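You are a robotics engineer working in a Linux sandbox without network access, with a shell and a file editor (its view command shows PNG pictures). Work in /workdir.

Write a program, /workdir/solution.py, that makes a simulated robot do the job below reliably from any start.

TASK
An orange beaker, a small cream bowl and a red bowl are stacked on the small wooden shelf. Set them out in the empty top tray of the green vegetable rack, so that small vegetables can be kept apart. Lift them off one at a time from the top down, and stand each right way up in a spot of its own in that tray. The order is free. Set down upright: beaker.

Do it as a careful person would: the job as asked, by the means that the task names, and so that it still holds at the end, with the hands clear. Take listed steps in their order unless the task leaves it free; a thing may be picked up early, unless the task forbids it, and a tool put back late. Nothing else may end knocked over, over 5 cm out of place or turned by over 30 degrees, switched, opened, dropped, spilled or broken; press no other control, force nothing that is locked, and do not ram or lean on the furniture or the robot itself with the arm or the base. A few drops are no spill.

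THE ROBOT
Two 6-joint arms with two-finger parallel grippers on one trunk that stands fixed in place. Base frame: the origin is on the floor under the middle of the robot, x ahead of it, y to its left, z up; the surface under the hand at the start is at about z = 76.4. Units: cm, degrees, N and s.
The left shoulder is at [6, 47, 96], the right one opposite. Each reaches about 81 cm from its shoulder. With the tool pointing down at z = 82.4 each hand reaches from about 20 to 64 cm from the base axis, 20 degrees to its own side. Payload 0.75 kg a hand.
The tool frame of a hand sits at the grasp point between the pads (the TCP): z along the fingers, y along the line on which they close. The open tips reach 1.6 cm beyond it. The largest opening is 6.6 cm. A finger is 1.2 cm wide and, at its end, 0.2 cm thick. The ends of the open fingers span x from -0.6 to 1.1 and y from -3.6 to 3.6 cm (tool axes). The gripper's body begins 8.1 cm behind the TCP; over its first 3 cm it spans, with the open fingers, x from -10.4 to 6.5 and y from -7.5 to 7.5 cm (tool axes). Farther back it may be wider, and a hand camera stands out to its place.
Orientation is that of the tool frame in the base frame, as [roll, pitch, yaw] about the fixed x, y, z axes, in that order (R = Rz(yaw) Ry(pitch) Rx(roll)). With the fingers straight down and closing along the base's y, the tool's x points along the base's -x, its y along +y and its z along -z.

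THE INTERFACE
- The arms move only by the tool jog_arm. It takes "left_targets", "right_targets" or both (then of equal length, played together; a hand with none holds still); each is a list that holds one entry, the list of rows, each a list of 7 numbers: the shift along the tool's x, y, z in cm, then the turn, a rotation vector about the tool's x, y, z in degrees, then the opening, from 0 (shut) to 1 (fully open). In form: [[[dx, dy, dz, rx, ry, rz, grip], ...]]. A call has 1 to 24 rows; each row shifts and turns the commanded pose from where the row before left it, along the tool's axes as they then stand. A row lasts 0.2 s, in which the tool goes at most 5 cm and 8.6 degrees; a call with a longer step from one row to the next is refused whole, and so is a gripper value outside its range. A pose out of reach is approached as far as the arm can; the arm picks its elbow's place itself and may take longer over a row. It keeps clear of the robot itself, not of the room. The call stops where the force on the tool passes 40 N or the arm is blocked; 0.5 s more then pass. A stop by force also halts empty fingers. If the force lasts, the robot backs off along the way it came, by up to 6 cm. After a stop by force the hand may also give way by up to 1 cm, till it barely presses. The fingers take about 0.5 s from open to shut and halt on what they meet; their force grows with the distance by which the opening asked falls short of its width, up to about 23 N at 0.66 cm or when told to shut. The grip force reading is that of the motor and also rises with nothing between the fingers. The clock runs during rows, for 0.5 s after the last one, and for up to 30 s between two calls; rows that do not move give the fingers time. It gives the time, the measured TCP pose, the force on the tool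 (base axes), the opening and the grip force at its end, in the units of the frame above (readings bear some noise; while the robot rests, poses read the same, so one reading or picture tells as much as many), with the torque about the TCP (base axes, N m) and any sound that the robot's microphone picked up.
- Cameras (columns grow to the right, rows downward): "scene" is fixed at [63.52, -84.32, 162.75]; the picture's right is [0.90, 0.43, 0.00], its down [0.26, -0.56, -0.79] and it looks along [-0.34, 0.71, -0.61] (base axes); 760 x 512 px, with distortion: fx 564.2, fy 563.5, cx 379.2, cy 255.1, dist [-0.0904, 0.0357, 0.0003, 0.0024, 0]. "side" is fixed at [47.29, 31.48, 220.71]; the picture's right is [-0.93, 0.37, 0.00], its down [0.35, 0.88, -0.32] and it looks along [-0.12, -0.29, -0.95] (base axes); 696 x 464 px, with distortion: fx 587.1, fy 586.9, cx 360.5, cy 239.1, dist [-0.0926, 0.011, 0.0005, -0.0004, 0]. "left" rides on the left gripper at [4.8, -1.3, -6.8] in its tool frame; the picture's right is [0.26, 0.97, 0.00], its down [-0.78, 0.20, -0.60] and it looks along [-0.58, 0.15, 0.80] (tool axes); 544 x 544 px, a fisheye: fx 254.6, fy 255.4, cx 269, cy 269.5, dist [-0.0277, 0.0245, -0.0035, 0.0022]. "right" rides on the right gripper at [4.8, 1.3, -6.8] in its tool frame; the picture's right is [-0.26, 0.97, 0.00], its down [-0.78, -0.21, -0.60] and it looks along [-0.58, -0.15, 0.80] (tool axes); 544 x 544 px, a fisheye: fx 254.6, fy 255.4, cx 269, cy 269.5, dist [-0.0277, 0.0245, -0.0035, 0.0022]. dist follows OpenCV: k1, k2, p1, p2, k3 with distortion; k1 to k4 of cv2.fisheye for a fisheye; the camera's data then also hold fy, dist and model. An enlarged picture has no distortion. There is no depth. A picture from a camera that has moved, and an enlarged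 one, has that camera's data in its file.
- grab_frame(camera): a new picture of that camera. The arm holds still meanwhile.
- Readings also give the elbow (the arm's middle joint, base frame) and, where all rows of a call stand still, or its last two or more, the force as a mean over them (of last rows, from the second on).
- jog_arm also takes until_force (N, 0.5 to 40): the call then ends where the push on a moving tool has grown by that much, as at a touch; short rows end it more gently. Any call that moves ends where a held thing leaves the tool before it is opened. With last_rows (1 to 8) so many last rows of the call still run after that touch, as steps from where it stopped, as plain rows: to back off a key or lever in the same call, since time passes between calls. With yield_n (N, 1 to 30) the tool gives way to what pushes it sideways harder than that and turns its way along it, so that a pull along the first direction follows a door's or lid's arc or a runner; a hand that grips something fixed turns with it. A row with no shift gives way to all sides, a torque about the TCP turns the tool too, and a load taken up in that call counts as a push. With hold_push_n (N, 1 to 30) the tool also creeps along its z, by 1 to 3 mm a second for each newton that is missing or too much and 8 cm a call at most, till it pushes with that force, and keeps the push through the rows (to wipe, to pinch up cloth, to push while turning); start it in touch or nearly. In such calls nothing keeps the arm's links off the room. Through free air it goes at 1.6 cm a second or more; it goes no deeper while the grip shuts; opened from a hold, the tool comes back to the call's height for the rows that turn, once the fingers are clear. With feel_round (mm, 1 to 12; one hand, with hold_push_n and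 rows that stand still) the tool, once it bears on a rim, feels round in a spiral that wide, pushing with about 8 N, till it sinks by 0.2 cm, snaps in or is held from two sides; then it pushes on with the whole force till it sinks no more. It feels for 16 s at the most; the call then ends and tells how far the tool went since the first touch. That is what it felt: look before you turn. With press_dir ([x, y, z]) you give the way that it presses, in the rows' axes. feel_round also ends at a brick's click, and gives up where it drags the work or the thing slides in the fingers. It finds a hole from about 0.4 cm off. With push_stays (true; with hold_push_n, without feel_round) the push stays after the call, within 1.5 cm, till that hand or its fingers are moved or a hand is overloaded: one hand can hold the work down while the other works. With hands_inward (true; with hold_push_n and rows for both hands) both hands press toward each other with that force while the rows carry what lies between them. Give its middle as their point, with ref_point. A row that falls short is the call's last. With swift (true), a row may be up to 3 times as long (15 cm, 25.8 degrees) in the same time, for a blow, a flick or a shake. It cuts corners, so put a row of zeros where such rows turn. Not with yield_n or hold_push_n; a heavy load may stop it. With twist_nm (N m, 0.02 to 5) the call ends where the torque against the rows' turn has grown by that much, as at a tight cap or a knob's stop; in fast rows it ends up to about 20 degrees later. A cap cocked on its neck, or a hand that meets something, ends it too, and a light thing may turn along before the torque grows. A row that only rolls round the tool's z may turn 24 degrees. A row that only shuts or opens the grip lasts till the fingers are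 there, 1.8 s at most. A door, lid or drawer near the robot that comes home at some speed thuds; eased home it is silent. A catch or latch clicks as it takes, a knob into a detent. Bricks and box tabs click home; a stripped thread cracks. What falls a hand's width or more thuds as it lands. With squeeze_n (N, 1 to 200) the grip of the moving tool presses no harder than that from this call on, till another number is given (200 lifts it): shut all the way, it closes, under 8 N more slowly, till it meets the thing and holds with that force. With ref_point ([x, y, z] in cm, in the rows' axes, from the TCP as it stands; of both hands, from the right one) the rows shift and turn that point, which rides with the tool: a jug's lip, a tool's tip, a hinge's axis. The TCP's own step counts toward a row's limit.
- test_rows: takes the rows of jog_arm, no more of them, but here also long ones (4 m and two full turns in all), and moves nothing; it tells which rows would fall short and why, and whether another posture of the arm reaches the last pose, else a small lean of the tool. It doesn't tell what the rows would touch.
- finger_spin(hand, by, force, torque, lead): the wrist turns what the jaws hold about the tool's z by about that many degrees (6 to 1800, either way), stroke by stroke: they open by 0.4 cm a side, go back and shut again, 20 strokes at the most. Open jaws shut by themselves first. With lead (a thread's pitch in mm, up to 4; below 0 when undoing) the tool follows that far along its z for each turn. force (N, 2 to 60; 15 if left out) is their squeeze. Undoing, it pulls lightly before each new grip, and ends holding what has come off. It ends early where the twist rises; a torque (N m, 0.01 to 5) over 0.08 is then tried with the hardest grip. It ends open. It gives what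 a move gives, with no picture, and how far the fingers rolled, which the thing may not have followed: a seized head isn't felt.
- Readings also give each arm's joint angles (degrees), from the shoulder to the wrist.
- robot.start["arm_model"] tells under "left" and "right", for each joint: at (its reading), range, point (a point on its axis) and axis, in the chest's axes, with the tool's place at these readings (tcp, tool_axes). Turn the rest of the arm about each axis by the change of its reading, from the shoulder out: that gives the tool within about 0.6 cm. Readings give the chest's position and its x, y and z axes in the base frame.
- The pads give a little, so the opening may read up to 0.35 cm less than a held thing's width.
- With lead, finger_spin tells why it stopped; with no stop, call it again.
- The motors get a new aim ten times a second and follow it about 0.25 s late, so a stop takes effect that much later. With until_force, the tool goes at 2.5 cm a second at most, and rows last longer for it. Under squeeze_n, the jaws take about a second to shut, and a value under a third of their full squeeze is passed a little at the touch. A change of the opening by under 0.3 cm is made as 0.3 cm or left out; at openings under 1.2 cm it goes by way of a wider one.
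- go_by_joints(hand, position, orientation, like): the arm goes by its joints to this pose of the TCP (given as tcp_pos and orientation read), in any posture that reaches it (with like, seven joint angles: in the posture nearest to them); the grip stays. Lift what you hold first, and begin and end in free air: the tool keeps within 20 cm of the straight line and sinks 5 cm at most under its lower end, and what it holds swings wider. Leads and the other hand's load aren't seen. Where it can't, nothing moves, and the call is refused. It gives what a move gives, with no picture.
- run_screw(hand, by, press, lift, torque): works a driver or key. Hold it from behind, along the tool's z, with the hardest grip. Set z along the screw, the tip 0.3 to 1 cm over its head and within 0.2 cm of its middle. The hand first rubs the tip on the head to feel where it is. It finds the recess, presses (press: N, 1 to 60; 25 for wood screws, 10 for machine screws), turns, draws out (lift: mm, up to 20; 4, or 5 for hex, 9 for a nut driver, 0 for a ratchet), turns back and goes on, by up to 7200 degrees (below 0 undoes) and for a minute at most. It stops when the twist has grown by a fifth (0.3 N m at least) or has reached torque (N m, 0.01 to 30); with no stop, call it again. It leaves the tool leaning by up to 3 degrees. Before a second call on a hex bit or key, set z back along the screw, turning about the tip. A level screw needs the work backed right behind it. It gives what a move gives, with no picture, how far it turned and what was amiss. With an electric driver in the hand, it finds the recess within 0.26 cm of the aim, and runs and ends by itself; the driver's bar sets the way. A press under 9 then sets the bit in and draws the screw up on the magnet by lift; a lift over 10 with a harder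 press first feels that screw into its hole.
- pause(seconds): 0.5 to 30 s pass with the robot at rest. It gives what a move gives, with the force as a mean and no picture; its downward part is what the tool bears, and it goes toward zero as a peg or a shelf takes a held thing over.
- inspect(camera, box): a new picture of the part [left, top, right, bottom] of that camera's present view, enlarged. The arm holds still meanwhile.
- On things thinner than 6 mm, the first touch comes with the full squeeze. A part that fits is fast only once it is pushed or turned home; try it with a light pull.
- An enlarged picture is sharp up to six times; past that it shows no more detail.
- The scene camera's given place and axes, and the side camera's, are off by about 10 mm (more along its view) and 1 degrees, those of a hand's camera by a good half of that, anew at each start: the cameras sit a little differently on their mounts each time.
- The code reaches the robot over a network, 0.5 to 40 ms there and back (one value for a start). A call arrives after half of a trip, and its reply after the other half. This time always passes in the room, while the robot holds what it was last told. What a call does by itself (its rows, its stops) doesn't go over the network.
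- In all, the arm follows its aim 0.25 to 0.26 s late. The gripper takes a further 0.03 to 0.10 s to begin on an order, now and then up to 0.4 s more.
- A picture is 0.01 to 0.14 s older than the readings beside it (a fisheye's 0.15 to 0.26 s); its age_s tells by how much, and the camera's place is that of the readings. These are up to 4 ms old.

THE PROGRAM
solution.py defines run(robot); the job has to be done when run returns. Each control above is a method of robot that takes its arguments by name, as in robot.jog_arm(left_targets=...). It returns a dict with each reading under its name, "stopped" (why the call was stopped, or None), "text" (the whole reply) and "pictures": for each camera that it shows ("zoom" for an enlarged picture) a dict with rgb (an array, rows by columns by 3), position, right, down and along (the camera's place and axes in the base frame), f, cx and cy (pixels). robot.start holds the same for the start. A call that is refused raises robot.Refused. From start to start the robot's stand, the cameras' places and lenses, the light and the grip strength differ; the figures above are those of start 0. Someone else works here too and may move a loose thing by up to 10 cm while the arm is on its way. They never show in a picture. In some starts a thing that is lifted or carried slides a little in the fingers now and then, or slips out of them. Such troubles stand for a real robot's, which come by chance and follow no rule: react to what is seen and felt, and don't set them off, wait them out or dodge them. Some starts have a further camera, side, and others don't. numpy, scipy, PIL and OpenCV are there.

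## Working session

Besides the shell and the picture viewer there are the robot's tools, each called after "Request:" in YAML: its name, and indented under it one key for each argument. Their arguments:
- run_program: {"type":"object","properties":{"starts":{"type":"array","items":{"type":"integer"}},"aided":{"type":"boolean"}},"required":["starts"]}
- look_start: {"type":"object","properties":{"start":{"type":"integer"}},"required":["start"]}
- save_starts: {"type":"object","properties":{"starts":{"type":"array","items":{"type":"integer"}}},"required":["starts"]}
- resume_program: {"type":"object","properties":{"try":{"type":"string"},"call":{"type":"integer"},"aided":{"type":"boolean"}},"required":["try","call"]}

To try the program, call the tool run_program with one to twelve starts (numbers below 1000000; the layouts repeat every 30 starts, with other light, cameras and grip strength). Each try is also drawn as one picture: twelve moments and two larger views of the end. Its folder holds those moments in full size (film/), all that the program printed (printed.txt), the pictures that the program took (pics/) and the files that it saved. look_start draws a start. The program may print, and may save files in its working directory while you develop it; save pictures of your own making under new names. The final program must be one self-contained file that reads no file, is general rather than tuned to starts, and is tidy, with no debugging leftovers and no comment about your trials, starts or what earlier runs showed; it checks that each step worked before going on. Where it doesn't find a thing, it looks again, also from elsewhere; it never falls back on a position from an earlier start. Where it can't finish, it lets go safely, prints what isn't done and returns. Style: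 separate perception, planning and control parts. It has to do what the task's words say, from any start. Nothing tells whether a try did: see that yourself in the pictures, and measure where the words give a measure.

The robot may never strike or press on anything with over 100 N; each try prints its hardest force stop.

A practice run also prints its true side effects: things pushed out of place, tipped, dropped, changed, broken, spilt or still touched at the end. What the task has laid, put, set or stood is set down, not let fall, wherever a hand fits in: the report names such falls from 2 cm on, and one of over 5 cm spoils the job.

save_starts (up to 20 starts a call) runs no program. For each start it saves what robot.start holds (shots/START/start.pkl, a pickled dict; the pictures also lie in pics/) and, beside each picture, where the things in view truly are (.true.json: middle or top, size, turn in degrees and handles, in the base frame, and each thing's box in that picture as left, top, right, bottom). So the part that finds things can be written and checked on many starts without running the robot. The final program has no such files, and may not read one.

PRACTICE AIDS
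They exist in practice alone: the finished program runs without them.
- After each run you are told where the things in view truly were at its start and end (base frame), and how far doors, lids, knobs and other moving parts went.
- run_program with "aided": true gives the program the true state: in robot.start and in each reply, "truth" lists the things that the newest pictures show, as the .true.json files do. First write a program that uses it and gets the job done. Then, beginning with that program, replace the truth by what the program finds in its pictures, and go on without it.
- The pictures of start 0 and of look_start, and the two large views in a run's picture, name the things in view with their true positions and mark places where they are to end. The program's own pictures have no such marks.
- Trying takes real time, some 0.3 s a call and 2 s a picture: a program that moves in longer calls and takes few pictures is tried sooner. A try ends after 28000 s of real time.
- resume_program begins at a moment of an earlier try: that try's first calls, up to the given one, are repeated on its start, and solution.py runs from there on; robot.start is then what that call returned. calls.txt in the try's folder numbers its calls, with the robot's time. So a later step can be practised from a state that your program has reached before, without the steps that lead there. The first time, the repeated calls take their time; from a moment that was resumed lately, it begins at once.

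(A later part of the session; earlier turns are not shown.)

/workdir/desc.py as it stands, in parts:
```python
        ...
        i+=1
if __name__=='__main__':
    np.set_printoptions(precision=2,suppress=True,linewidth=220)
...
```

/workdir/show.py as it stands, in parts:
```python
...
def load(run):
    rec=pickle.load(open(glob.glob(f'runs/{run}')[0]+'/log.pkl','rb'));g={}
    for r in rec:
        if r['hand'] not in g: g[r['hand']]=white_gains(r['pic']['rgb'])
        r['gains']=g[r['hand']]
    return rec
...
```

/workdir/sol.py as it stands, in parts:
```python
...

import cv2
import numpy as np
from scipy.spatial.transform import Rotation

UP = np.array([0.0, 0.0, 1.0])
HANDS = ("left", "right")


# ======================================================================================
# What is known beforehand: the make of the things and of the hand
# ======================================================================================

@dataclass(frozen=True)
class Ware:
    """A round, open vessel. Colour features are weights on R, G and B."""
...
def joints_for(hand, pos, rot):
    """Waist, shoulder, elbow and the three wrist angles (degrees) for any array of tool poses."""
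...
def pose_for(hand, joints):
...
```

Request:
run_program:
  starts: [26,31,32,34,36,38,39,40]
  aided: true

```text
start 26: the program ran to its end; ended at 239 s after 211 calls; force stops 0; side effects: none; picture: runs/019_start26/film.png
truly, at the start (base frame, cm): beaker middle [39.0, 18.0, 92.9], turned -90.0 degrees; top vegetable tray top [42.0, -26.0, 76.4], turned -90.0 degrees; enamel bowl middle [39.0, 18.0, 90.0], turned -90.0 degrees; enamel bowl middle [39.0, 18.0, 89.5], turned -90.0 degrees; kitchen light switch middle [57.8, 15.0, 130.0], turned to 50.0 degrees (shut 0.0, open 50.0); meter key enter middle [53.6, 27.5, 125.4], slid to -0.0 (shut 0.0, open 0.3); meter key nine middle [53.6, 27.5, 129.1], slid to -0.0 (shut 0.0, open 0.3); orange lantern button middle [37.6, 41.0, 104.9], slid to -0.0 (shut 0.0, open 0.3); green lantern button middle [50.1, 25.5, 89.5], slid to -0.0 (shut 0.0, open 0.3); meter key zero middle [53.6, 31.0, 125.4], slid to -0.0 (shut 0.0, open 0.3); rechargeable lantern middle [42.0, 41.0, 111.8], turned -90.0 degrees; rechargeable lantern middle [54.5, 25.5, 96.4], turned -90.0 degrees; meter key six middle [53.6, 27.5, 132.8], slid to -0.0 (shut 0.0, open 0.3); meter key eight middle [53.6, 31.0, 129.1], slid to -0.0 (shut 0.0, open 0.3); meter key clear middle [53.6, 34.5, 125.4], slid to -0.0 (shut 0.0, open 0.3); meter key three middle [53.6, 27.5, 136.5], slid to -0.0 (shut 0.0, open 0.3)
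truly, at the end (base frame, cm): beaker middle [42.4, -45.6, 81.4], turned 166.0 degrees; top vegetable tray top [42.0, -26.0, 76.4], turned -90.0 degrees; enamel bowl middle [41.6, -30.0, 79.2], turned 169.0 degrees; enamel bowl middle [41.6, -12.9, 79.4], turned -129.0 degrees; orange lantern button middle [37.6, 41.0, 104.9], slid to -0.0 (shut 0.0, open 0.3); rechargeable lantern middle [42.0, 41.0, 111.8], turned -90.0 degrees; meter key enter middle [53.6, 27.5, 125.4], slid to -0.0 (shut 0.0, open 0.3); meter key zero middle [53.6, 31.0, 125.4], slid to -0.0 (shut 0.0, open 0.3); meter key clear middle [53.6, 34.5, 125.4], slid to -0.0 (shut 0.0, open 0.3); meter key nine middle [53.6, 27.5, 129.1], slid to -0.0 (shut 0.0, open 0.3); meter key eight middle [53.6, 31.0, 129.1], slid to -0.0 (shut 0.0, open 0.3); meter key seven middle [53.6, 34.5, 129.1], slid to -0.0 (shut 0.0, open 0.3); meter key six middle [53.6, 27.5, 132.8], slid to -0.0 (shut 0.0, open 0.3); meter key five middle [53.6, 31.0, 132.8], slid to -0.0 (shut 0.0, open 0.3); meter key four middle [53.6, 34.5, 132.8], slid to -0.0 (shut 0.0, open 0.3); meter key three middle [53.6, 27.5, 136.5], slid to -0.0 (shut 0.0, open 0.3)
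truly, parts that move: kitchen light switch turns from 0 (shut) to 50 (open) degrees: 50 at the start, 50 to 50 on the way, 50 at the end; meter key enter slides from 0 (shut) to 3 (open) mm: -0 at the start, -0 to -0 on the way, -0 at the end; meter key nine slides from 0 (shut) to 3 (open) mm: -0 at the start, -0 to -0 on the way, -0 at the end; orange lantern button slides from 0 (shut) to 3 (open) mm: -0 at the start, -0 to -0 on the way, -0 at the end; green lantern button slides from 0 (shut) to 3 (open) mm: -0 at the start, -0 to -0 on the way, -0 at the end; meter key zero slides from 0 (shut) to 3 (open) mm: -0 at the start, -0 to -0 on the way, -0 at the end; meter key six slides from 0 (shut) to 3 (open) mm: -0 at the start, -0 to -0 on the way, -0 at the end; meter key eight slides from 0 (shut) to 3 (open) mm: -0 at the start, -0 to -0 on the way, -0 at the end
Trouble: the beaker has been moved
Done.

start 31: the program ran to its end; ended at 210 s after 192 calls; force stops 0; side effects: none; picture: runs/019_start31/film.png
truly, at the start (base frame, cm): beaker middle [39.0, 23.0, 92.9], turned -90.0 degrees; top vegetable tray top [42.0, -21.0, 76.4], turned -90.0 degrees; enamel bowl middle [39.0, 23.0, 90.0], turned -90.0 degrees; enamel bowl middle [39.0, 23.0, 89.5], turned -90.0 degrees; meter key enter middle [53.6, 32.5, 125.4], slid to -0.0 (shut 0.0, open 0.3); orange lantern button middle [37.6, 46.0, 104.9], slid to -0.0 (shut 0.0, open 0.3); kitchen light switch middle [57.8, 20.0, 130.0], turned to 50.0 degrees (shut 0.0, open 50.0); rechargeable lantern middle [42.0, 46.0, 111.8], turned -90.0 degrees; meter key nine middle [53.6, 32.5, 129.1], slid to -0.0 (shut 0.0, open 0.3); meter key zero middle [53.6, 36.0, 125.4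], slid to -0.0 (shut 0.0, open 0.3); green lantern button middle [50.1, 30.5, 89.5], slid to -0.0 (shut 0.0, open 0.3); rechargeable lantern middle [54.5, 30.5, 96.4], turned -90.0 degrees; meter key six middle [53.6, 32.5, 132.8], slid to -0.0 (shut 0.0, open 0.3); meter key eight middle [53.6, 36.0, 129.1], slid to -0.0 (shut 0.0, open 0.3); meter key clear middle [53.6, 39.5, 125.4], slid to -0.0 (shut 0.0, open 0.3); meter key five middle [53.6, 36.0, 132.8], slid to -0.0 (shut 0.0, open 0.3)
truly, at the end (base frame, cm): beaker middle [43.0, -40.6, 81.4], turned -141.0 degrees; top vegetable tray top [42.0, -21.0, 76.4], turned -90.0 degrees; enamel bowl middle [43.2, -25.4, 79.2], turned -129.0 degrees; enamel bowl middle [43.9, -6.9, 79.4], turned -129.0 degrees; orange lantern button middle [37.6, 46.0, 104.9], slid to -0.0 (shut 0.0, open 0.3); rechargeable lantern middle [42.0, 46.0, 111.8], turned -90.0 degrees; meter key enter middle [53.6, 32.5, 125.4], slid to -0.0 (shut 0.0, open 0.3); meter key zero middle [53.6, 36.0, 125.4], slid to -0.0 (shut 0.0, open 0.3); meter key nine middle [53.6, 32.5, 129.1], slid to -0.0 (shut 0.0, open 0.3); meter key clear middle [53.6, 39.5, 125.4], slid to -0.0 (shut 0.0, open 0.3); meter key eight middle [53.6, 36.0, 129.1], slid to -0.0 (shut 0.0, open 0.3); meter key six middle [53.6, 32.5, 132.8], slid to -0.0 (shut 0.0, open 0.3); meter key five middle [53.6, 36.0, 132.8], slid to -0.0 (shut 0.0, open 0.3); meter key three middle [53.6, 32.5, 136.5], slid to -0.0 (shut 0.0, open 0.3); green lantern button middle [50.1, 30.5, 89.5], slid to -0.0 (shut 0.0, open 0.3); rechargeable lantern middle [54.5, 30.5, 96.4], turned -90.0 degrees
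truly, parts that move: meter key enter slides from 0 (shut) to 3 (open) mm: -0 at the start, -0 to -0 on the way, -0 at the end; orange lantern button slides from 0 (shut) to 3 (open) mm: -0 at the start, -0 to -0 on the way, -0 at the end; kitchen light switch turns from 0 (shut) to 50 (open) degrees: 50 at the start, 50 to 50 on the way, 50 at the end; meter key nine slides from 0 (shut) to 3 (open) mm: -0 at the start, -0 to -0 on the way, -0 at the end; meter key zero slides from 0 (shut) to 3 (open) mm: -0 at the start, -0 to -0 on the way, -0 at the end; green lantern button slides from 0 (shut) to 3 (open) mm: -0 at the start, -0 to -0 on the way, -0 at the end; meter key six slides from 0 (shut) to 3 (open) mm: -0 at the start, -0 to -0 on the way, -0 at the end; meter key eight slides from 0 (shut) to 3 (open) mm: -0 at the start, -0 to -0 on the way, -0 at the end
Done.

start 32: the program ran to its end; ended at 255 s after 220 calls; force stops 0; side effects: none; picture: runs/019_start32/film.png
truly, at the start (base frame, cm): beaker middle [39.0, 18.0, 92.9], turned -90.0 degrees; top vegetable tray top [42.0, -26.0, 76.4], turned -90.0 degrees; enamel bowl middle [39.0, 18.0, 90.0], turned -90.0 degrees; enamel bowl middle [39.0, 18.0, 89.5], turned -90.0 degrees; meter key enter middle [53.6, 27.5, 125.4], slid to -0.0 (shut 0.0, open 0.3); kitchen light switch middle [57.8, 15.0, 130.0], turned to 50.0 degrees (shut 0.0, open 50.0); orange lantern button middle [37.6, 41.0, 104.9], slid to -0.0 (shut 0.0, open 0.3); meter key nine middle [53.6, 27.5, 129.1], slid to -0.0 (shut 0.0, open 0.3); rechargeable lantern middle [42.0, 41.0, 111.8], turned -90.0 degrees; meter key zero middle [53.6, 31.0, 125.4], slid to -0.0 (shut 0.0, open 0.3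); green lantern button middle [50.1, 25.5, 89.5], slid to -0.0 (shut 0.0, open 0.3); rechargeable lantern middle [54.5, 25.5, 96.4], turned -90.0 degrees; meter key six middle [53.6, 27.5, 132.8], slid to -0.0 (shut 0.0, open 0.3); meter key eight middle [53.6, 31.0, 129.1], slid to -0.0 (shut 0.0, open 0.3); meter key clear middle [53.6, 34.5, 125.4], slid to -0.0 (shut 0.0, open 0.3); meter key five middle [53.6, 31.0, 132.8], slid to -0.0 (shut 0.0, open 0.3)
truly, at the end (base frame, cm): beaker middle [42.8, -45.7, 81.4], turned -152.0 degrees; top vegetable tray top [42.0, -26.0, 76.4], turned -90.0 degrees; enamel bowl middle [41.8, -31.1, 79.2], turned 147.0 degrees; enamel bowl middle [42.1, -11.4, 79.4], turned -130.0 degrees; orange lantern button middle [37.6, 41.0, 104.9], slid to -0.0 (shut 0.0, open 0.3); rechargeable lantern middle [42.0, 41.0, 111.8], turned -90.0 degrees; meter key enter middle [53.6, 27.5, 125.4], slid to -0.0 (shut 0.0, open 0.3); meter key zero middle [53.6, 31.0, 125.4], slid to -0.0 (shut 0.0, open 0.3); meter key clear middle [53.6, 34.5, 125.4], slid to -0.0 (shut 0.0, open 0.3); meter key nine middle [53.6, 27.5, 129.1], slid to -0.0 (shut 0.0, open 0.3); meter key eight middle [53.6, 31.0, 129.1], slid to -0.0 (shut 0.0, open 0.3); meter key seven middle [53.6, 34.5, 129.1], slid to -0.0 (shut 0.0, open 0.3); meter key six middle [53.6, 27.5, 132.8], slid to -0.0 (shut 0.0, open 0.3); meter key five middle [53.6, 31.0, 132.8], slid to -0.0 (shut 0.0, open 0.3); meter key four middle [53.6, 34.5, 132.8], slid to -0.0 (shut 0.0, open 0.3); meter key three middle [53.6, 27.5, 136.5], slid to -0.0 (shut 0.0, open 0.3)
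truly, parts that move: meter key enter slides from 0 (shut) to 3 (open) mm: -0 at the start, -0 to -0 on the way, -0 at the end; kitchen light switch turns from 0 (shut) to 50 (open) degrees: 50 at the start, 50 to 50 on the way, 50 at the end; orange lantern button slides from 0 (shut) to 3 (open) mm: -0 at the start, -0 to -0 on the way, -0 at the end; meter key nine slides from 0 (shut) to 3 (open) mm: -0 at the start, -0 to -0 on the way, -0 at the end; meter key zero slides from 0 (shut) to 3 (open) mm: -0 at the start, -0 to -0 on the way, -0 at the end; green lantern button slides from 0 (shut) to 3 (open) mm: -0 at the start, -0 to -0 on the way, -0 at the end; meter key six slides from 0 (shut) to 3 (open) mm: -0 at the start, -0 to -0 on the way, -0 at the end; meter key eight slides from 0 (shut) to 3 (open) mm: -0 at the start, -0 to -0 on the way, -0 at the end
Trouble: the cream bowl is not where it was
Trouble: the beaker has been moved
Done.

start 34: the program ran to its end; ended at 243 s after 223 calls; force stops 0; side effects: none; picture: runs/019_start34/film.png
truly, at the start (base frame, cm): beaker middle [39.0, 23.0, 92.9], turned -90.0 degrees; top vegetable tray top [42.0, -21.0, 76.4], turned -90.0 degrees; enamel bowl middle [39.0, 23.0, 90.0], turned -90.0 degrees; enamel bowl middle [39.0, 23.0, 89.5], turned -90.0 degrees; orange lantern button middle [37.6, 46.0, 104.9], slid to -0.0 (shut 0.0, open 0.3); rechargeable lantern middle [42.0, 46.0, 111.8], turned -90.0 degrees; green lantern button middle [50.1, 30.5, 89.5], slid to -0.0 (shut 0.0, open 0.3); rechargeable lantern middle [54.5, 30.5, 96.4], turned -90.0 degrees
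truly, at the end (base frame, cm): beaker middle [42.6, -40.3, 81.4], turned -128.0 degrees; top vegetable tray top [42.0, -21.0, 76.4], turned -90.0 degrees; enamel bowl middle [42.0, -26.2, 79.2], turned -117.0 degrees; enamel bowl middle [43.6, -7.1, 79.4], turned -132.0 degrees; orange lantern button middle [37.6, 46.0, 104.9], slid to -0.0 (shut 0.0, open 0.3); rechargeable lantern middle [42.0, 46.0, 111.8], turned -90.0 degrees; green lantern button middle [50.1, 30.5, 89.5], slid to -0.0 (shut 0.0, open 0.3); rechargeable lantern middle [54.5, 30.5, 96.4], turned -90.0 degrees; battery charge switch middle [31.8, 61.0, 93.0], turned to -0.0 degrees (shut 0.0, open 50.0)
truly, parts that move: orange lantern button slides from 0 (shut) to 3 (open) mm: -0 at the start, -0 to -0 on the way, -0 at the end; green lantern button slides from 0 (shut) to 3 (open) mm: -0 at the start, -0 to -0 on the way, -0 at the end; battery charge switch turns from 0 (shut) to 50 (open) degrees: -0 at the start, -0 to -0 on the way, -0 at the end
Trouble: the cream bowl has been moved
Done.

start 36: the program ran to its end; ended at 193 s after 167 calls; force stops 0; side effects: none; picture: runs/019_start36/film.png
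truly, at the start (base frame, cm): beaker middle [39.0, 13.0, 92.9], turned -90.0 degrees; top vegetable tray top [42.0, -31.0, 76.4], turned -90.0 degrees; enamel bowl middle [39.0, 13.0, 90.0], turned -90.0 degrees; enamel bowl middle [39.0, 13.0, 89.5], turned -90.0 degrees; orange lantern button middle [37.6, 36.0, 104.9], slid to -0.0 (shut 0.0, open 0.3); rechargeable lantern middle [42.0, 36.0, 111.8], turned -90.0 degrees; battery charge switch middle [31.8, 51.0, 93.0], turned to -0.0 degrees (shut 0.0, open 50.0); backup power switch middle [31.8, 57.0, 93.0], turned to -0.0 degrees (shut 0.0, open 50.0); meter key clear middle [53.6, 29.5, 125.4], slid to -0.0 (shut 0.0, open 0.3); meter key seven middle [53.6, 29.5, 129.1], slid to -0.0 (shut 0.0, open 0.3); laundry breaker middle [51.2, 52.2, 139.5], turned to 50.0 degrees (shut 0.0, open 50.0); meter key zero middle [53.6, 26.0, 125.4], slid to -0.0 (shut 0.0, open 0.3); meter key four middle [53.6, 29.5, 132.8], slid to -0.0 (shut 0.0, open 0.3); meter key eight middle [53.6, 26.0, 129.1], slid to -0.0 (shut 0.0, open 0.3); meter key enter middle [53.6, 22.5, 125.4], slid to -0.0 (shut 0.0, open 0.3); meter key five middle [53.6, 26.0, 132.8], slid to -0.0 (shut 0.0, open 0.3)
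truly, at the end (base frame, cm): beaker middle [43.0, -51.0, 81.4], turned -180.0 degrees; top vegetable tray top [42.0, -31.0, 76.4], turned -90.0 degrees; enamel bowl middle [42.6, -34.9, 79.2], turned 175.0 degrees; enamel bowl middle [42.2, -15.6, 79.4], turned -110.0 degrees; orange lantern button middle [37.6, 36.0, 104.9], slid to -0.0 (shut 0.0, open 0.3); rechargeable lantern middle [42.0, 36.0, 111.8], turned -90.0 degrees; meter key zero middle [53.6, 26.0, 125.4], slid to -0.0 (shut 0.0, open 0.3); meter key clear middle [53.6, 29.5, 125.4], slid to -0.0 (shut 0.0, open 0.3); meter key enter middle [53.6, 22.5, 125.4], slid to -0.0 (shut 0.0, open 0.3); meter key eight middle [53.6, 26.0, 129.1], slid to -0.0 (shut 0.0, open 0.3); meter key seven middle [53.6, 29.5, 129.1], slid to -0.0 (shut 0.0, open 0.3); meter key nine middle [53.6, 22.5, 129.1], slid to -0.0 (shut 0.0, open 0.3); meter key five middle [53.6, 26.0, 132.8], slid to -0.0 (shut 0.0, open 0.3); meter key four middle [53.6, 29.5, 132.8], slid to -0.0 (shut 0.0, open 0.3); meter key six middle [53.6, 22.5, 132.8], slid to -0.0 (shut 0.0, open 0.3); meter key two middle [53.6, 26.0, 136.5], slid to -0.0 (shut 0.0, open 0.3)
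truly, parts that move: orange lantern button slides from 0 (shut) to 3 (open) mm: -0 at the start, -0 to -0 on the way, -0 at the end; battery charge switch turns from 0 (shut) to 50 (open) degrees: -0 at the start, -0 to -0 on the way, -0 at the end; backup power switch turns from 0 (shut) to 50 (open) degrees: -0 at the start, -0 to -0 on the way, -0 at the end; meter key clear slides from 0 (shut) to 3 (open) mm: -0 at the start, -0 to -0 on the way, -0 at the end; meter key seven slides from 0 (shut) to 3 (open) mm: -0 at the start, -0 to -0 on the way, -0 at the end; laundry breaker turns from 0 (shut) to 50 (open) degrees: 50 at the start, 50 to 50 on the way, 50 at the end; meter key zero slides from 0 (shut) to 3 (open) mm: -0 at the start, -0 to -0 on the way, -0 at the end; meter key four slides from 0 (shut) to 3 (open) mm: -0 at the start, -0 to -0 on the way, -0 at the end
Done.

start 38: the program ran to its end; ended at 219 s after 204 calls; force stops 0; side effects: none; picture: runs/019_start38/film.png
truly, at the start (base frame, cm): beaker middle [39.0, 18.0, 92.9], turned -90.0 degrees; top vegetable tray top [42.0, -26.0, 76.4], turned -90.0 degrees; enamel bowl middle [39.0, 18.0, 90.0], turned -90.0 degrees; enamel bowl middle [39.0, 18.0, 89.5], turned -90.0 degrees; orange lantern button middle [37.6, 41.0, 104.9], slid to -0.0 (shut 0.0, open 0.3); meter key enter middle [53.6, 27.5, 125.4], slid to -0.0 (shut 0.0, open 0.3); rechargeable lantern middle [42.0, 41.0, 111.8], turned -90.0 degrees; meter key nine middle [53.6, 27.5, 129.1], slid to -0.0 (shut 0.0, open 0.3); kitchen light switch middle [57.8, 15.0, 130.0], turned to 50.0 degrees (shut 0.0, open 50.0); meter key zero middle [53.6, 31.0, 125.4], slid to -0.0 (shut 0.0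, open 0.3); green lantern button middle [50.1, 25.5, 89.5], slid to -0.0 (shut 0.0, open 0.3); rechargeable lantern middle [54.5, 25.5, 96.4], turned -90.0 degrees; meter key six middle [53.6, 27.5, 132.8], slid to -0.0 (shut 0.0, open 0.3); meter key eight middle [53.6, 31.0, 129.1], slid to -0.0 (shut 0.0, open 0.3); meter key clear middle [53.6, 34.5, 125.4], slid to -0.0 (shut 0.0, open 0.3); meter key five middle [53.6, 31.0, 132.8], slid to -0.0 (shut 0.0, open 0.3)
truly, at the end (base frame, cm): beaker middle [42.7, -45.5, 81.4], turned 159.0 degrees; top vegetable tray top [42.0, -26.0, 76.4], turned -90.0 degrees; enamel bowl middle [43.5, -29.0, 79.2], turned 167.0 degrees; enamel bowl middle [45.4, -12.7, 79.4], turned -162.0 degrees; orange lantern button middle [37.6, 41.0, 104.9], slid to -0.0 (shut 0.0, open 0.3); rechargeable lantern middle [42.0, 41.0, 111.8], turned -90.0 degrees; meter key enter middle [53.6, 27.5, 125.4], slid to -0.0 (shut 0.0, open 0.3); meter key zero middle [53.6, 31.0, 125.4], slid to -0.0 (shut 0.0, open 0.3); meter key clear middle [53.6, 34.5, 125.4], slid to -0.0 (shut 0.0, open 0.3); meter key nine middle [53.6, 27.5, 129.1], slid to -0.0 (shut 0.0, open 0.3); meter key eight middle [53.6, 31.0, 129.1], slid to -0.0 (shut 0.0, open 0.3); meter key seven middle [53.6, 34.5, 129.1], slid to -0.0 (shut 0.0, open 0.3); meter key six middle [53.6, 27.5, 132.8], slid to -0.0 (shut 0.0, open 0.3); meter key five middle [53.6, 31.0, 132.8], slid to -0.0 (shut 0.0, open 0.3); meter key four middle [53.6, 34.5, 132.8], slid to -0.0 (shut 0.0, open 0.3); meter key three middle [53.6, 27.5, 136.5], slid to -0.0 (shut 0.0, open 0.3)
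truly, parts that move: orange lantern button slides from 0 (shut) to 3 (open) mm: -0 at the start, -0 to -0 on the way, -0 at the end; meter key enter slides from 0 (shut) to 3 (open) mm: -0 at the start, -0 to -0 on the way, -0 at the end; meter key nine slides from 0 (shut) to 3 (open) mm: -0 at the start, -0 to -0 on the way, -0 at the end; kitchen light switch turns from 0 (shut) to 50 (open) degrees: 50 at the start, 50 to 50 on the way, 50 at the end; meter key zero slides from 0 (shut) to 3 (open) mm: -0 at the start, -0 to -0 on the way, -0 at the end; green lantern button slides from 0 (shut) to 3 (open) mm: -0 at the start, -0 to -0 on the way, -0 at the end; meter key six slides from 0 (shut) to 3 (open) mm: -0 at the start, -0 to -0 on the way, -0 at the end; meter key eight slides from 0 (shut) to 3 (open) mm: -0 at the start, -0 to -0 on the way, -0 at the end
Done.

start 39: the program ran to its end; ended at 185 s after 165 calls; force stops 0; side effects: none; picture: runs/019_start39/film.png
truly, at the start (base frame, cm): beaker middle [39.0, 13.0, 92.9], turned -90.0 degrees; top vegetable tray top [42.0, -31.0, 76.4], turned -90.0 degrees; enamel bowl middle [39.0, 13.0, 90.0], turned -90.0 degrees; enamel bowl middle [39.0, 13.0, 89.5], turned -90.0 degrees; meter key enter middle [53.6, 22.5, 125.4], slid to -0.0 (shut 0.0, open 0.3); rechargeable lantern middle [42.0, 36.0, 111.8], turned -90.0 degrees; meter key nine middle [53.6, 22.5, 129.1], slid to -0.0 (shut 0.0, open 0.3); kitchen light switch middle [57.8, 10.0, 130.0], turned to 50.0 degrees (shut 0.0, open 50.0); meter key zero middle [53.6, 26.0, 125.4], slid to -0.0 (shut 0.0, open 0.3); green lantern button middle [50.1, 20.5, 89.5], slid to -0.0 (shut 0.0, open 0.3);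 rechargeable lantern middle [54.5, 20.5, 96.4], turned -90.0 degrees; meter key eight middle [53.6, 26.0, 129.1], slid to -0.0 (shut 0.0, open 0.3); meter key six middle [53.6, 22.5, 132.8], slid to -0.0 (shut 0.0, open 0.3); meter key clear middle [53.6, 29.5, 125.4], slid to -0.0 (shut 0.0, open 0.3); meter key five middle [53.6, 26.0, 132.8], slid to -0.0 (shut 0.0, open 0.3); meter key seven middle [53.6, 29.5, 129.1], slid to -0.0 (shut 0.0, open 0.3)
truly, at the end (base frame, cm): beaker middle [42.4, -50.6, 81.4], turned 163.0 degrees; top vegetable tray top [42.0, -31.0, 76.4], turned -90.0 degrees; enamel bowl middle [44.0, -35.5, 79.2], turned 149.0 degrees; enamel bowl middle [41.6, -15.9, 79.4], turned -112.0 degrees; rechargeable lantern middle [42.0, 36.0, 111.8], turned -90.0 degrees; meter key zero middle [53.6, 26.0, 125.4], slid to -0.0 (shut 0.0, open 0.3); meter key clear middle [53.6, 29.5, 125.4], slid to -0.0 (shut 0.0, open 0.3); meter key enter middle [53.6, 22.5, 125.4], slid to -0.0 (shut 0.0, open 0.3); meter key eight middle [53.6, 26.0, 129.1], slid to -0.0 (shut 0.0, open 0.3); meter key seven middle [53.6, 29.5, 129.1], slid to -0.0 (shut 0.0, open 0.3); meter key nine middle [53.6, 22.5, 129.1], slid to -0.0 (shut 0.0, open 0.3); meter key five middle [53.6, 26.0, 132.8], slid to -0.0 (shut 0.0, open 0.3); meter key four middle [53.6, 29.5, 132.8], slid to -0.0 (shut 0.0, open 0.3); meter key six middle [53.6, 22.5, 132.8], slid to -0.0 (shut 0.0, open 0.3); meter key two middle [53.6, 26.0, 136.5], slid to -0.0 (shut 0.0, open 0.3); meter key one middle [53.6, 29.5, 136.5], slid to -0.0 (shut 0.0, open 0.3)
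truly, parts that move: meter key enter slides from 0 (shut) to 3 (open) mm: -0 at the start, -0 to -0 on the way, -0 at the end; meter key nine slides from 0 (shut) to 3 (open) mm: -0 at the start, -0 to -0 on the way, -0 at the end; kitchen light switch turns from 0 (shut) to 50 (open) degrees: 50 at the start, 50 to 50 on the way, 50 at the end; meter key zero slides from 0 (shut) to 3 (open) mm: -0 at the start, -0 to -0 on the way, -0 at the end; green lantern button slides from 0 (shut) to 3 (open) mm: -0 at the start, -0 to -0 on the way, -0 at the end; meter key eight slides from 0 (shut) to 3 (open) mm: -0 at the start, -0 to -0 on the way, -0 at the end; meter key six slides from 0 (shut) to 3 (open) mm: -0 at the start, -0 to -0 on the way, -0 at the end; meter key clear slides from 0 (shut) to 3 (open) mm: -0 at the start, -0 to -0 on the way, -0 at the end
Done.

start 40: the program ran to its end; ended at 211 s after 198 calls; force stops 0; side effects: none; picture: runs/019_start40/film.png
truly, at the start (base frame, cm): beaker middle [39.0, 23.0, 92.9], turned -90.0 degrees; top vegetable tray top [42.0, -21.0, 76.4], turned -90.0 degrees; enamel bowl middle [39.0, 23.0, 90.0], turned -90.0 degrees; enamel bowl middle [39.0, 23.0, 89.5], turned -90.0 degrees; kitchen light switch middle [57.8, 20.0, 130.0], turned to 50.0 degrees (shut 0.0, open 50.0); meter key enter middle [53.6, 32.5, 125.4], slid to -0.0 (shut 0.0, open 0.3); meter key nine middle [53.6, 32.5, 129.1], slid to -0.0 (shut 0.0, open 0.3); meter key six middle [53.6, 32.5, 132.8], slid to -0.0 (shut 0.0, open 0.3); rechargeable lantern middle [42.0, 46.0, 111.8], turned -90.0 degrees; meter key eight middle [53.6, 36.0, 129.1], slid to -0.0 (shut 0.0, open 0.3); green lantern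 button middle [50.1, 30.5, 89.5], slid to -0.0 (shut 0.0, open 0.3); rechargeable lantern middle [54.5, 30.5, 96.4], turned -90.0 degrees; meter key three middle [53.6, 32.5, 136.5], slid to -0.0 (shut 0.0, open 0.3); galley light switch middle [57.8, 20.0, 142.0], turned to 50.0 degrees (shut 0.0, open 50.0); meter key seven middle [53.6, 39.5, 129.1], slid to -0.0 (shut 0.0, open 0.3); meter key two middle [53.6, 36.0, 136.5], slid to -0.0 (shut 0.0, open 0.3)
truly, at the end (base frame, cm): beaker middle [42.5, -40.5, 81.4], turned -147.0 degrees; top vegetable tray top [42.0, -21.0, 76.4], turned -90.0 degrees; enamel bowl middle [42.2, -25.2, 79.2], turned -126.0 degrees; enamel bowl middle [44.1, -7.0, 79.4], turned -131.0 degrees; rechargeable lantern middle [42.0, 46.0, 111.8], turned -90.0 degrees; meter key enter middle [53.6, 32.5, 125.4], slid to -0.0 (shut 0.0, open 0.3); meter key nine middle [53.6, 32.5, 129.1], slid to -0.0 (shut 0.0, open 0.3); meter key six middle [53.6, 32.5, 132.8], slid to -0.0 (shut 0.0, open 0.3); green lantern button middle [50.1, 30.5, 89.5], slid to -0.0 (shut 0.0, open 0.3); meter key three middle [53.6, 32.5, 136.5], slid to -0.0 (shut 0.0, open 0.3); meter key two middle [53.6, 36.0, 136.5], slid to -0.0 (shut 0.0, open 0.3); rechargeable lantern middle [54.5, 30.5, 96.4], turned -90.0 degrees; kitchen light switch middle [57.8, 20.0, 130.0], turned to 50.0 degrees (shut 0.0, open 50.0); meter key one middle [53.6, 39.5, 136.5], slid to -0.0 (shut 0.0, open 0.3)
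truly, parts that move: kitchen light switch turns from 0 (shut) to 50 (open) degrees: 50 at the start, 50 to 50 on the way, 50 at the end; meter key enter slides from 0 (shut) to 3 (open) mm: -0 at the start, -0 to -0 on the way, -0 at the end; meter key nine slides from 0 (shut) to 3 (open) mm: -0 at the start, -0 to -0 on the way, -0 at the end; meter key six slides from 0 (shut) to 3 (open) mm: -0 at the start, -0 to -0 on the way, -0 at the end; meter key eight slides from 0 (shut) to 3 (open) mm: -0 at the start, -0 to -0 on the way, -0 at the end; green lantern button slides from 0 (shut) to 3 (open) mm: -0 at the start, -0 to -0 on the way, -0 at the end; meter key three slides from 0 (shut) to 3 (open) mm: -0 at the start, -0 to -0 on the way, -0 at the end; galley light switch turns from 0 (shut) to 50 (open) degrees: 50 at the start, 50 to 50 on the way, 50 at the end
Done.
```

```bash
cd /workdir && cat > desc2.py <<'EOF'
import glob,pickle,sys,numpy as np,sol
from sol import *
D=[]
for f in sorted(glob.glob('runs/019*/desc.pkl')):
    for r in pickle.load(open(f,'rb')):
        S=r['steps'];h=r['hand']
        qa=np.array([joints_for(h,s[0],s[1]) for s in S]);q=np.array([joints_for(h,s[2],s[3]) for s in S])
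        p0=pose_for(h,q[0]).pos
        J=np.array([(pose_for(h,q[0]+0.01*e).pos-p0)[2]/0.01 for e in np.eye(6)])
        D.append(dict(r,run=f[9:16],z=np.array([s[2][2] for s in S])-r['contact'],za=np.array([s[0][2] for s in S])-r['contact'],qa=qa,q=q,J=J))
if __name__=='__main__':
  import matplotlib;matplotlib.use('Agg');import matplotlib.pyplot as P
  fig,ax=P.subplots(6,7,figsize=(21,14))
  for a,d in zip(ax.ravel(),D):
    lag=(d['q']-d['qa'])*d['J'];lag-=lag[0]
    for j,c in ((1,'r'),(2,'g'),(4,'b')): a.plot(lag[:,j],c+'.-')
    a.plot(d['z']-d['za']-(d['z']-d['za'])[0],'k.-')
    k=np.interp(0,-d['z'],np.arange(len(d['z'])));a.axvline(k,color='m')
    a.set_title(f"{d['run']} {d['hand'][0]} {d['ware'][:3]} z0 {d['z'][0]:.1f} exp {d['expected']-d['contact']:.1f}",fontsize=10);a.set_ylim(-1,3);a.grid()
  P.tight_layout();P.savefig('v/a.png',dpi=75)
EOF
python3 desc2.py
```

```text
Traceback (most recent call last):
  File "/workdir/desc2.py", line 12, in <module>
    import matplotlib;matplotlib.use('Agg');import matplotlib.pyplot as P
    ^^^^^^^^^^^^^^^^^
ModuleNotFoundError: No module named 'matplotlib'
```

View /workdir/v/a.png

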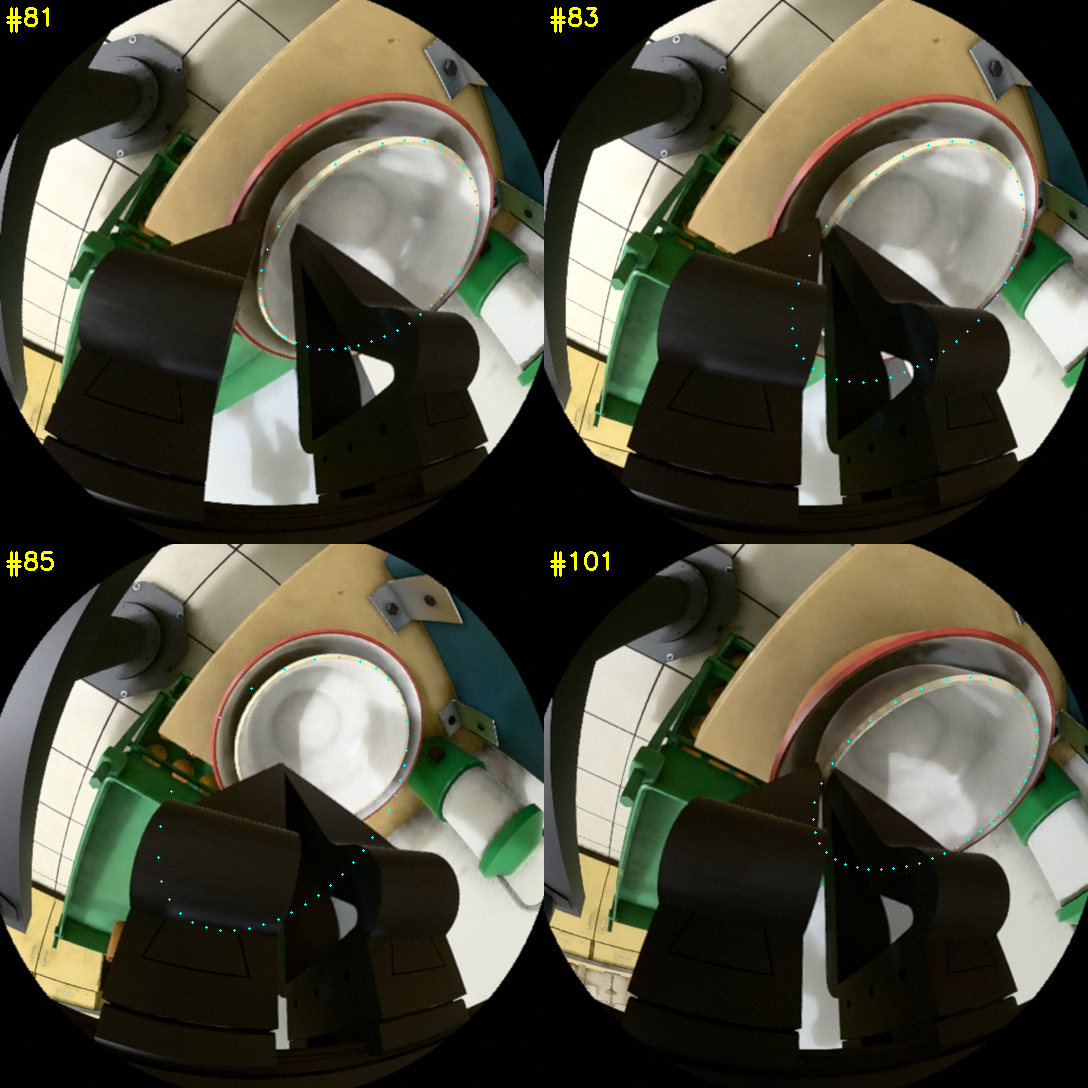

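```bash
cd /workdir && python3 - <<'EOF'
s=open('desc2.py').read()
s=s[:s.index("  import matplotlib")]+'''  import cv2
  W,H=220,180;im=np.full((H*6,W*7,3),255,np.uint8)
  for n,d in enumerate(D[:42]):
    ox,oy=n%7*W,n//7*H
    X=lambda k:int(ox+10+k*11);Y=lambda v:int(oy+H-40-v*45)
    lag=(d['q']-d['qa'])*d['J'];lag-=lag[0]
    for v in (0,1,2): cv2.line(im,(X(0),Y(v)),(X(18),Y(v)),(220,220,220))
    k=np.interp(0,-d['z'],np.arange(len(d['z'])));cv2.line(im,(X(k),Y(-.7)),(X(k),Y(2.6)),(255,0,255))
    for c,col in ((lag[:,1],(0,0,255)),(lag[:,2],(0,160,0)),(lag[:,4],(255,120,0)),(d['z']-d['za']-(d['z']-d['za'])[0],(0,0,0))):
        P=np.array([[X(i),Y(v)] for i,v in enumerate(c)]);cv2.polylines(im,[P],False,col,1,cv2.LINE_AA)
        for p in P: cv2.circle(im,tuple(map(int,p)),2,col,-1)
    cv2.putText(im,f"{d['run'][5:]} {d['hand'][0]} {d['ware'][:3]} z0 {d['z'][0]:.1f} ex {d['expected']-d['contact']:.1f}",(ox+5,oy+14),0,0.45,(0,0,0))
  cv2.imwrite('v/a.png',im)
'''
open('desc2.py','w').write(s)
EOF
python3 desc2.py
```

```text
(no output)
```

View /workdir/v/a.png

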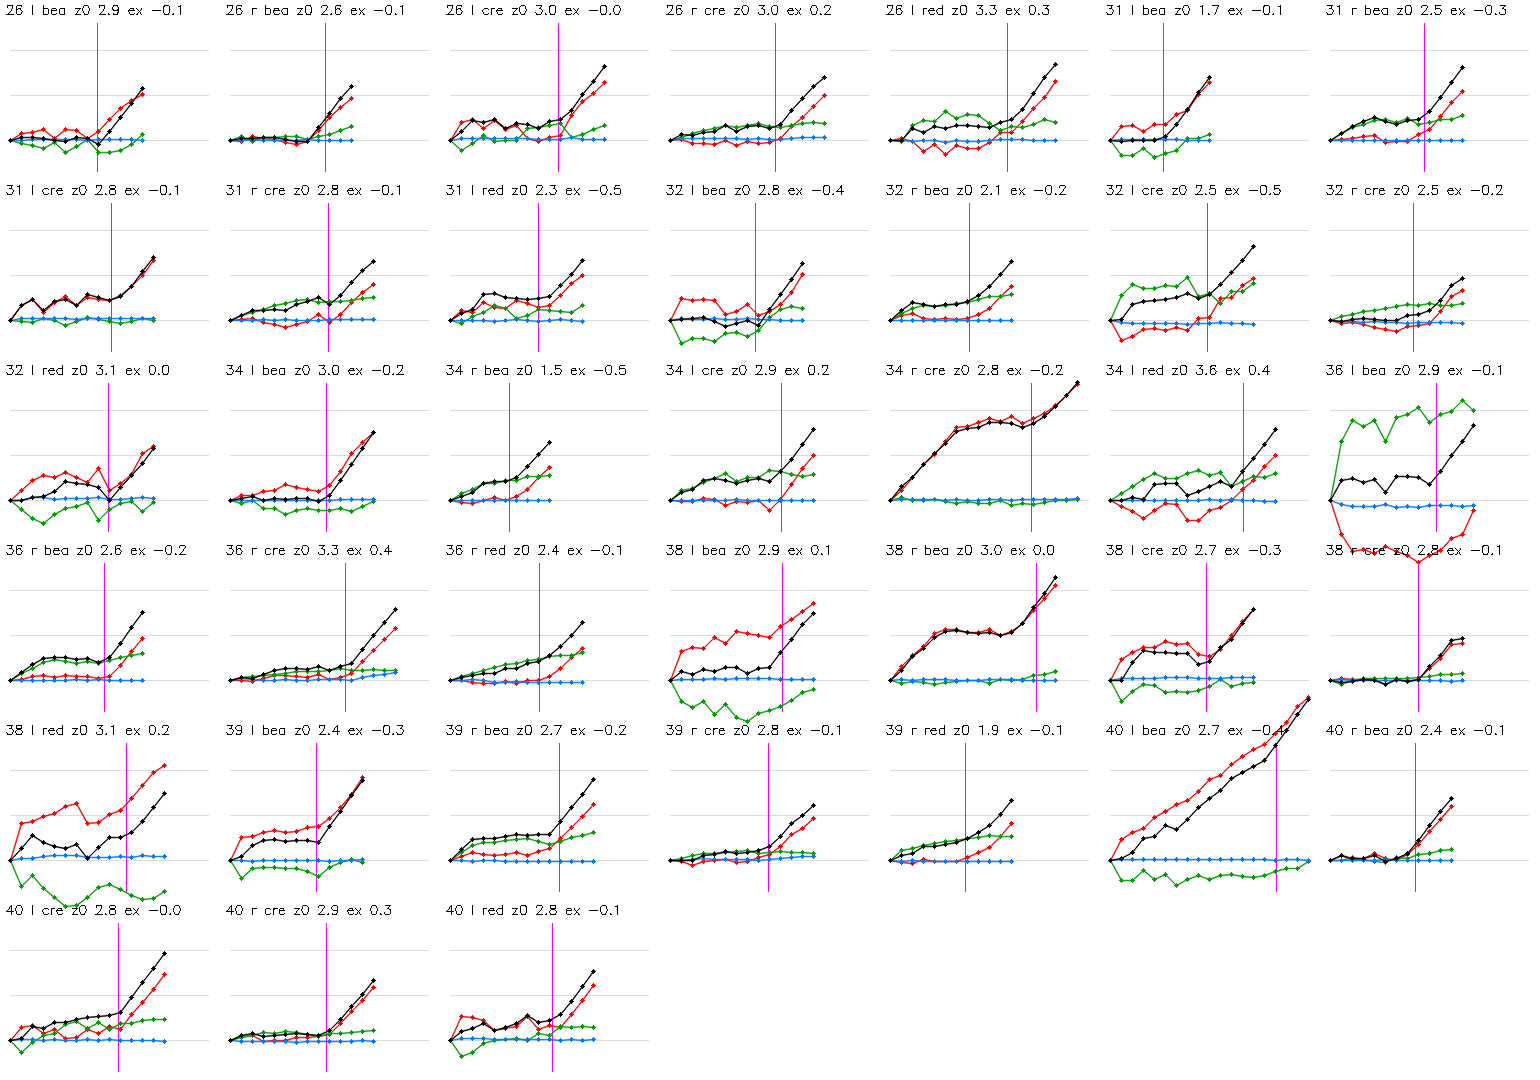

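```bash
cd /workdir && sed -n '/^PUT/,+36p' runs/019_start40/log.txt | head -42 | sed 's/  */ /g' | cut -c1-175; python3 - <<'EOF'
from desc2 import *
np.set_printoptions(precision=2,suppress=True,linewidth=200)
d=[d for d in D if d['run'].endswith('40')][0]
print(d['lead'],d['rising'],d['q'][0]);print((d['qa']-d['q'])[::2]);print((d['q']-d['q'][0])[::2])
EOF
```

```text
PUT (array([37.71, -2.57, 86.24]), 0.65)
 #19 t24 left rows 21 p [33.95 -2.29 94.02] gap 0.27 gf 32.8 F [-11.9 23.1 -3.8] 
 err [-0.08 0.12 -0.15] 0.8 lead [-1.46 0.44 -0.32 0.15] elbow 42
 #20 grab_frame left pic 11
 RIM beaker [37.34 -1.93 94.79] tilt 1.3 sup 0.91 ext 0.34 pinch [ 0.41 -0.13 -0.87] [-0.01 0.12 -0.99] true [37.5 -2. 89.6] tilt 1
 TRAY [ 41.79 -21.36 76.44] 90.1 [-1.61 -0.06 0. ] 36.8
 #21 t26 left rows 8 p [34.04 -2.34 88.54] gap 0.27 gf 32.8 F [ 12.1 -20.6 0.3] 
 err [ 0.09 -0.06 -0.05] 0.8 lead [-1.6 0.3 -0.16 0.32] elbow 52
 #22 grab_frame left pic 12
 RIM beaker [37.4 -2.09 89.5 ] tilt 2.5 sup 0.91 ext 0.34 pinch [ 0.43 -0.13 -0.99] [ 0.03 0.12 -0.99] true [37.7 -2.2 84.2] tilt 2
 #23 t27 left rows 1 p [34.02 -2.34 88.24] gap 0.27 gf 32.9 F [ 11.3 -21.4 -0.2] 
 #24 t28 left rows 1 p [34.04 -2.34 88.03] gap 0.27 gf 33.4 F [ 6.7 -13.3 -2. ] 
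 #25 t29 left rows 1 p [34.1 -2.44 88. ] gap 0.27 gf 33.1 F [ 8.9 -17.4 1. ] 
 #26 t30 left rows 1 p [34.06 -2.38 87.68] gap 0.27 gf 33.5 F [ 8.1 -16.3 0.2] 
 #27 t30 left rows 1 p [34.07 -2.45 87.59] gap 0.27 gf 32.9 F [ 4.9 -11.2 1.3] 
 #28 t31 left rows 1 p [34.04 -2.38 87.15] gap 0.27 gf 33.3 F [ 7.6 -13.7 1.3] 
 #29 t32 left rows 1 p [34.06 -2.41 87.01] gap 0.27 gf 33.3 F [ 7.2 -12.1 1.5] 
 #30 t32 left rows 1 p [34.06 -2.47 86.94] gap 0.27 gf 33.1 F [ 4.2 -7.7 1.2] 
 #31 t33 left rows 1 p [34.08 -2.52 86.79] gap 0.27 gf 33.1 F [ 4.5 -8.8 2.9] 
 #32 t34 left rows 1 p [34.09 -2.55 86.61] gap 0.27 gf 32.7 F [ 4.4 -6.9 3.4] 
 #33 t34 left rows 1 p [34.1 -2.61 86.53] gap 0.27 gf 32.8 F [ 2.3 -5. 3.6] 
 #34 t35 left rows 1 p [34.12 -2.59 86.31] gap 0.27 gf 33.0 F [-0.3 0.3 3.6] 
 #35 t36 left rows 1 p [34.14 -2.6 86.09] gap 0.27 gf 32.8 F [ 2.1 -2.5 4.8] 
 #36 t37 left rows 1 p [34.13 -2.65 85.88] gap 0.27 gf 33.4 F [ 2. -5.4 8.3] 
 #37 t37 left rows 1 p [34.14 -2.72 85.87] gap 0.27 gf 33.1 F [ 2.4 -6. 10.9] 
 #38 t38 left rows 1 p [34.11 -2.89 85.84] gap 0.27 gf 33.2 F [ 5.9 -11.6 15.1] 
 #39 t39 left rows 1 p [34.1 -2.98 85.84] gap 0.27 gf 33.1 F [-1.5 1.1 13.7] 
 #40 t40 left rows 1 p [34.1 -3.07 85.83] gap 0.27 gf 33.0 F [ 4.5 -10.3 18.6] 
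 #41 t40 left rows 1 p [34.01 -3.03 85.81] gap 0.27 gf 33.4 F [-4.2 5.2 6.4] 
 #42 grab_frame left pic 13
 RIM beaker [37.39 -2.81 86.55] tilt 5.0 sup 0.91 ext 0.33 pinch [ 0.42 -0.13 -0.57] [-0.13 0.09 -0.99] true [37.8 -2.8 81.6] tilt 4
 #43 t43 left rows 3 p [34.01 -3.02 85.84] gap 2.16 gf 0.1 F [-1.3 4.3 -1.2] 
 #44 grab_frame left pic 14
 RIM beaker [37.98 -2.85 86.62] tilt 1.7 sup 0.91 ext 0.48 pinch [ 0.39 0.49 -0.8 ] [-0.08 0.17 -0.98] true [38.2 -2.9 81.4] tilt 0
 #45 t45 left rows 9 p [34.41 -3.16 90.51] gap 2.16 gf 0.0 F [ 0.3 0. -7.4] 
 err [-0.16 -0.02 -0.46] 0.3 lead [-1.79 0.11 -0.68 -0.21] elbow 50
 #46 grab_frame left pic 15
PUT (array([ 41.83, -40.86, 86.44]), 0.98)
 #61 t70 right rows 20 p [ 38.49 -40.99 88.89] gap 0.3 gf 32.5 F [11.5 3.3 -5.8] 
 err [0.02 0.14 0.49] 1.4 lead [-1.04 1.66 -0.62 -0.06] elbow 123
 #62 grab_frame right pic 22
 RIM beaker [ 41.84 -40.7 89.93] tilt 0.3 sup 0.98 ext 0.40 pinch [ 0.48 0.14 -1.04] [-0.01 -0.07 -1. ] true [ 42. -40.2 85.2] tilt 4
[[-0.16 -1.6  -0.16 -0.01 -0.15 -0.46]
 [ 0.    0.3   0.32  0.29 -0.15 -0.46]] [False False  True  True False False] [-62.34  46.3   51.41   5.69  78.5   27.69]
[[-0.21 -1.95  1.02  0.4  -0.45 -0.57]
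 [-0.17 -1.34  0.19  0.3  -0.05 -0.56]
 [-0.16 -1.    0.21  0.27 -0.05 -0.55]
 [-0.14 -0.71 -0.01  0.28  0.1  -0.52]
 [-0.13 -0.42  0.4   0.35 -0.28 -0.57]
 [-0.13 -0.05  0.39  0.36 -0.2  -0.56]
 [-0.13  0.37  0.35  0.33 -0.23 -0.55]
 [-0.07  0.63  0.38  0.24 -0.25 -0.38]
 [ 0.04  1.14  0.67  0.28 -0.38 -0.47]
 [ 0.16  1.69  0.95  0.21 -0.66 -0.05]]
[[ 0.    0.    0.    0.    0.    0.  ]
 [-0.04 -0.36  1.72  0.13 -1.53 -0.13]
 [-0.06 -0.41  2.52  0.19 -2.62 -0.27]
 [-0.07 -0.38  3.5   0.21 -3.85 -0.41]
 [-0.08 -0.32  3.81  0.17 -4.53 -0.48]
 [-0.08 -0.32  4.47  0.19 -5.64 -0.61]
 [-0.09 -0.34  5.12  0.26 -6.62 -0.73]
 [-0.14 -0.16  5.65  0.39 -7.58 -1.03]
 [-0.26 -0.21  5.87  0.39 -8.42 -1.05]
 [-0.37 -0.27  6.06  0.5  -9.08 -1.58]]
```

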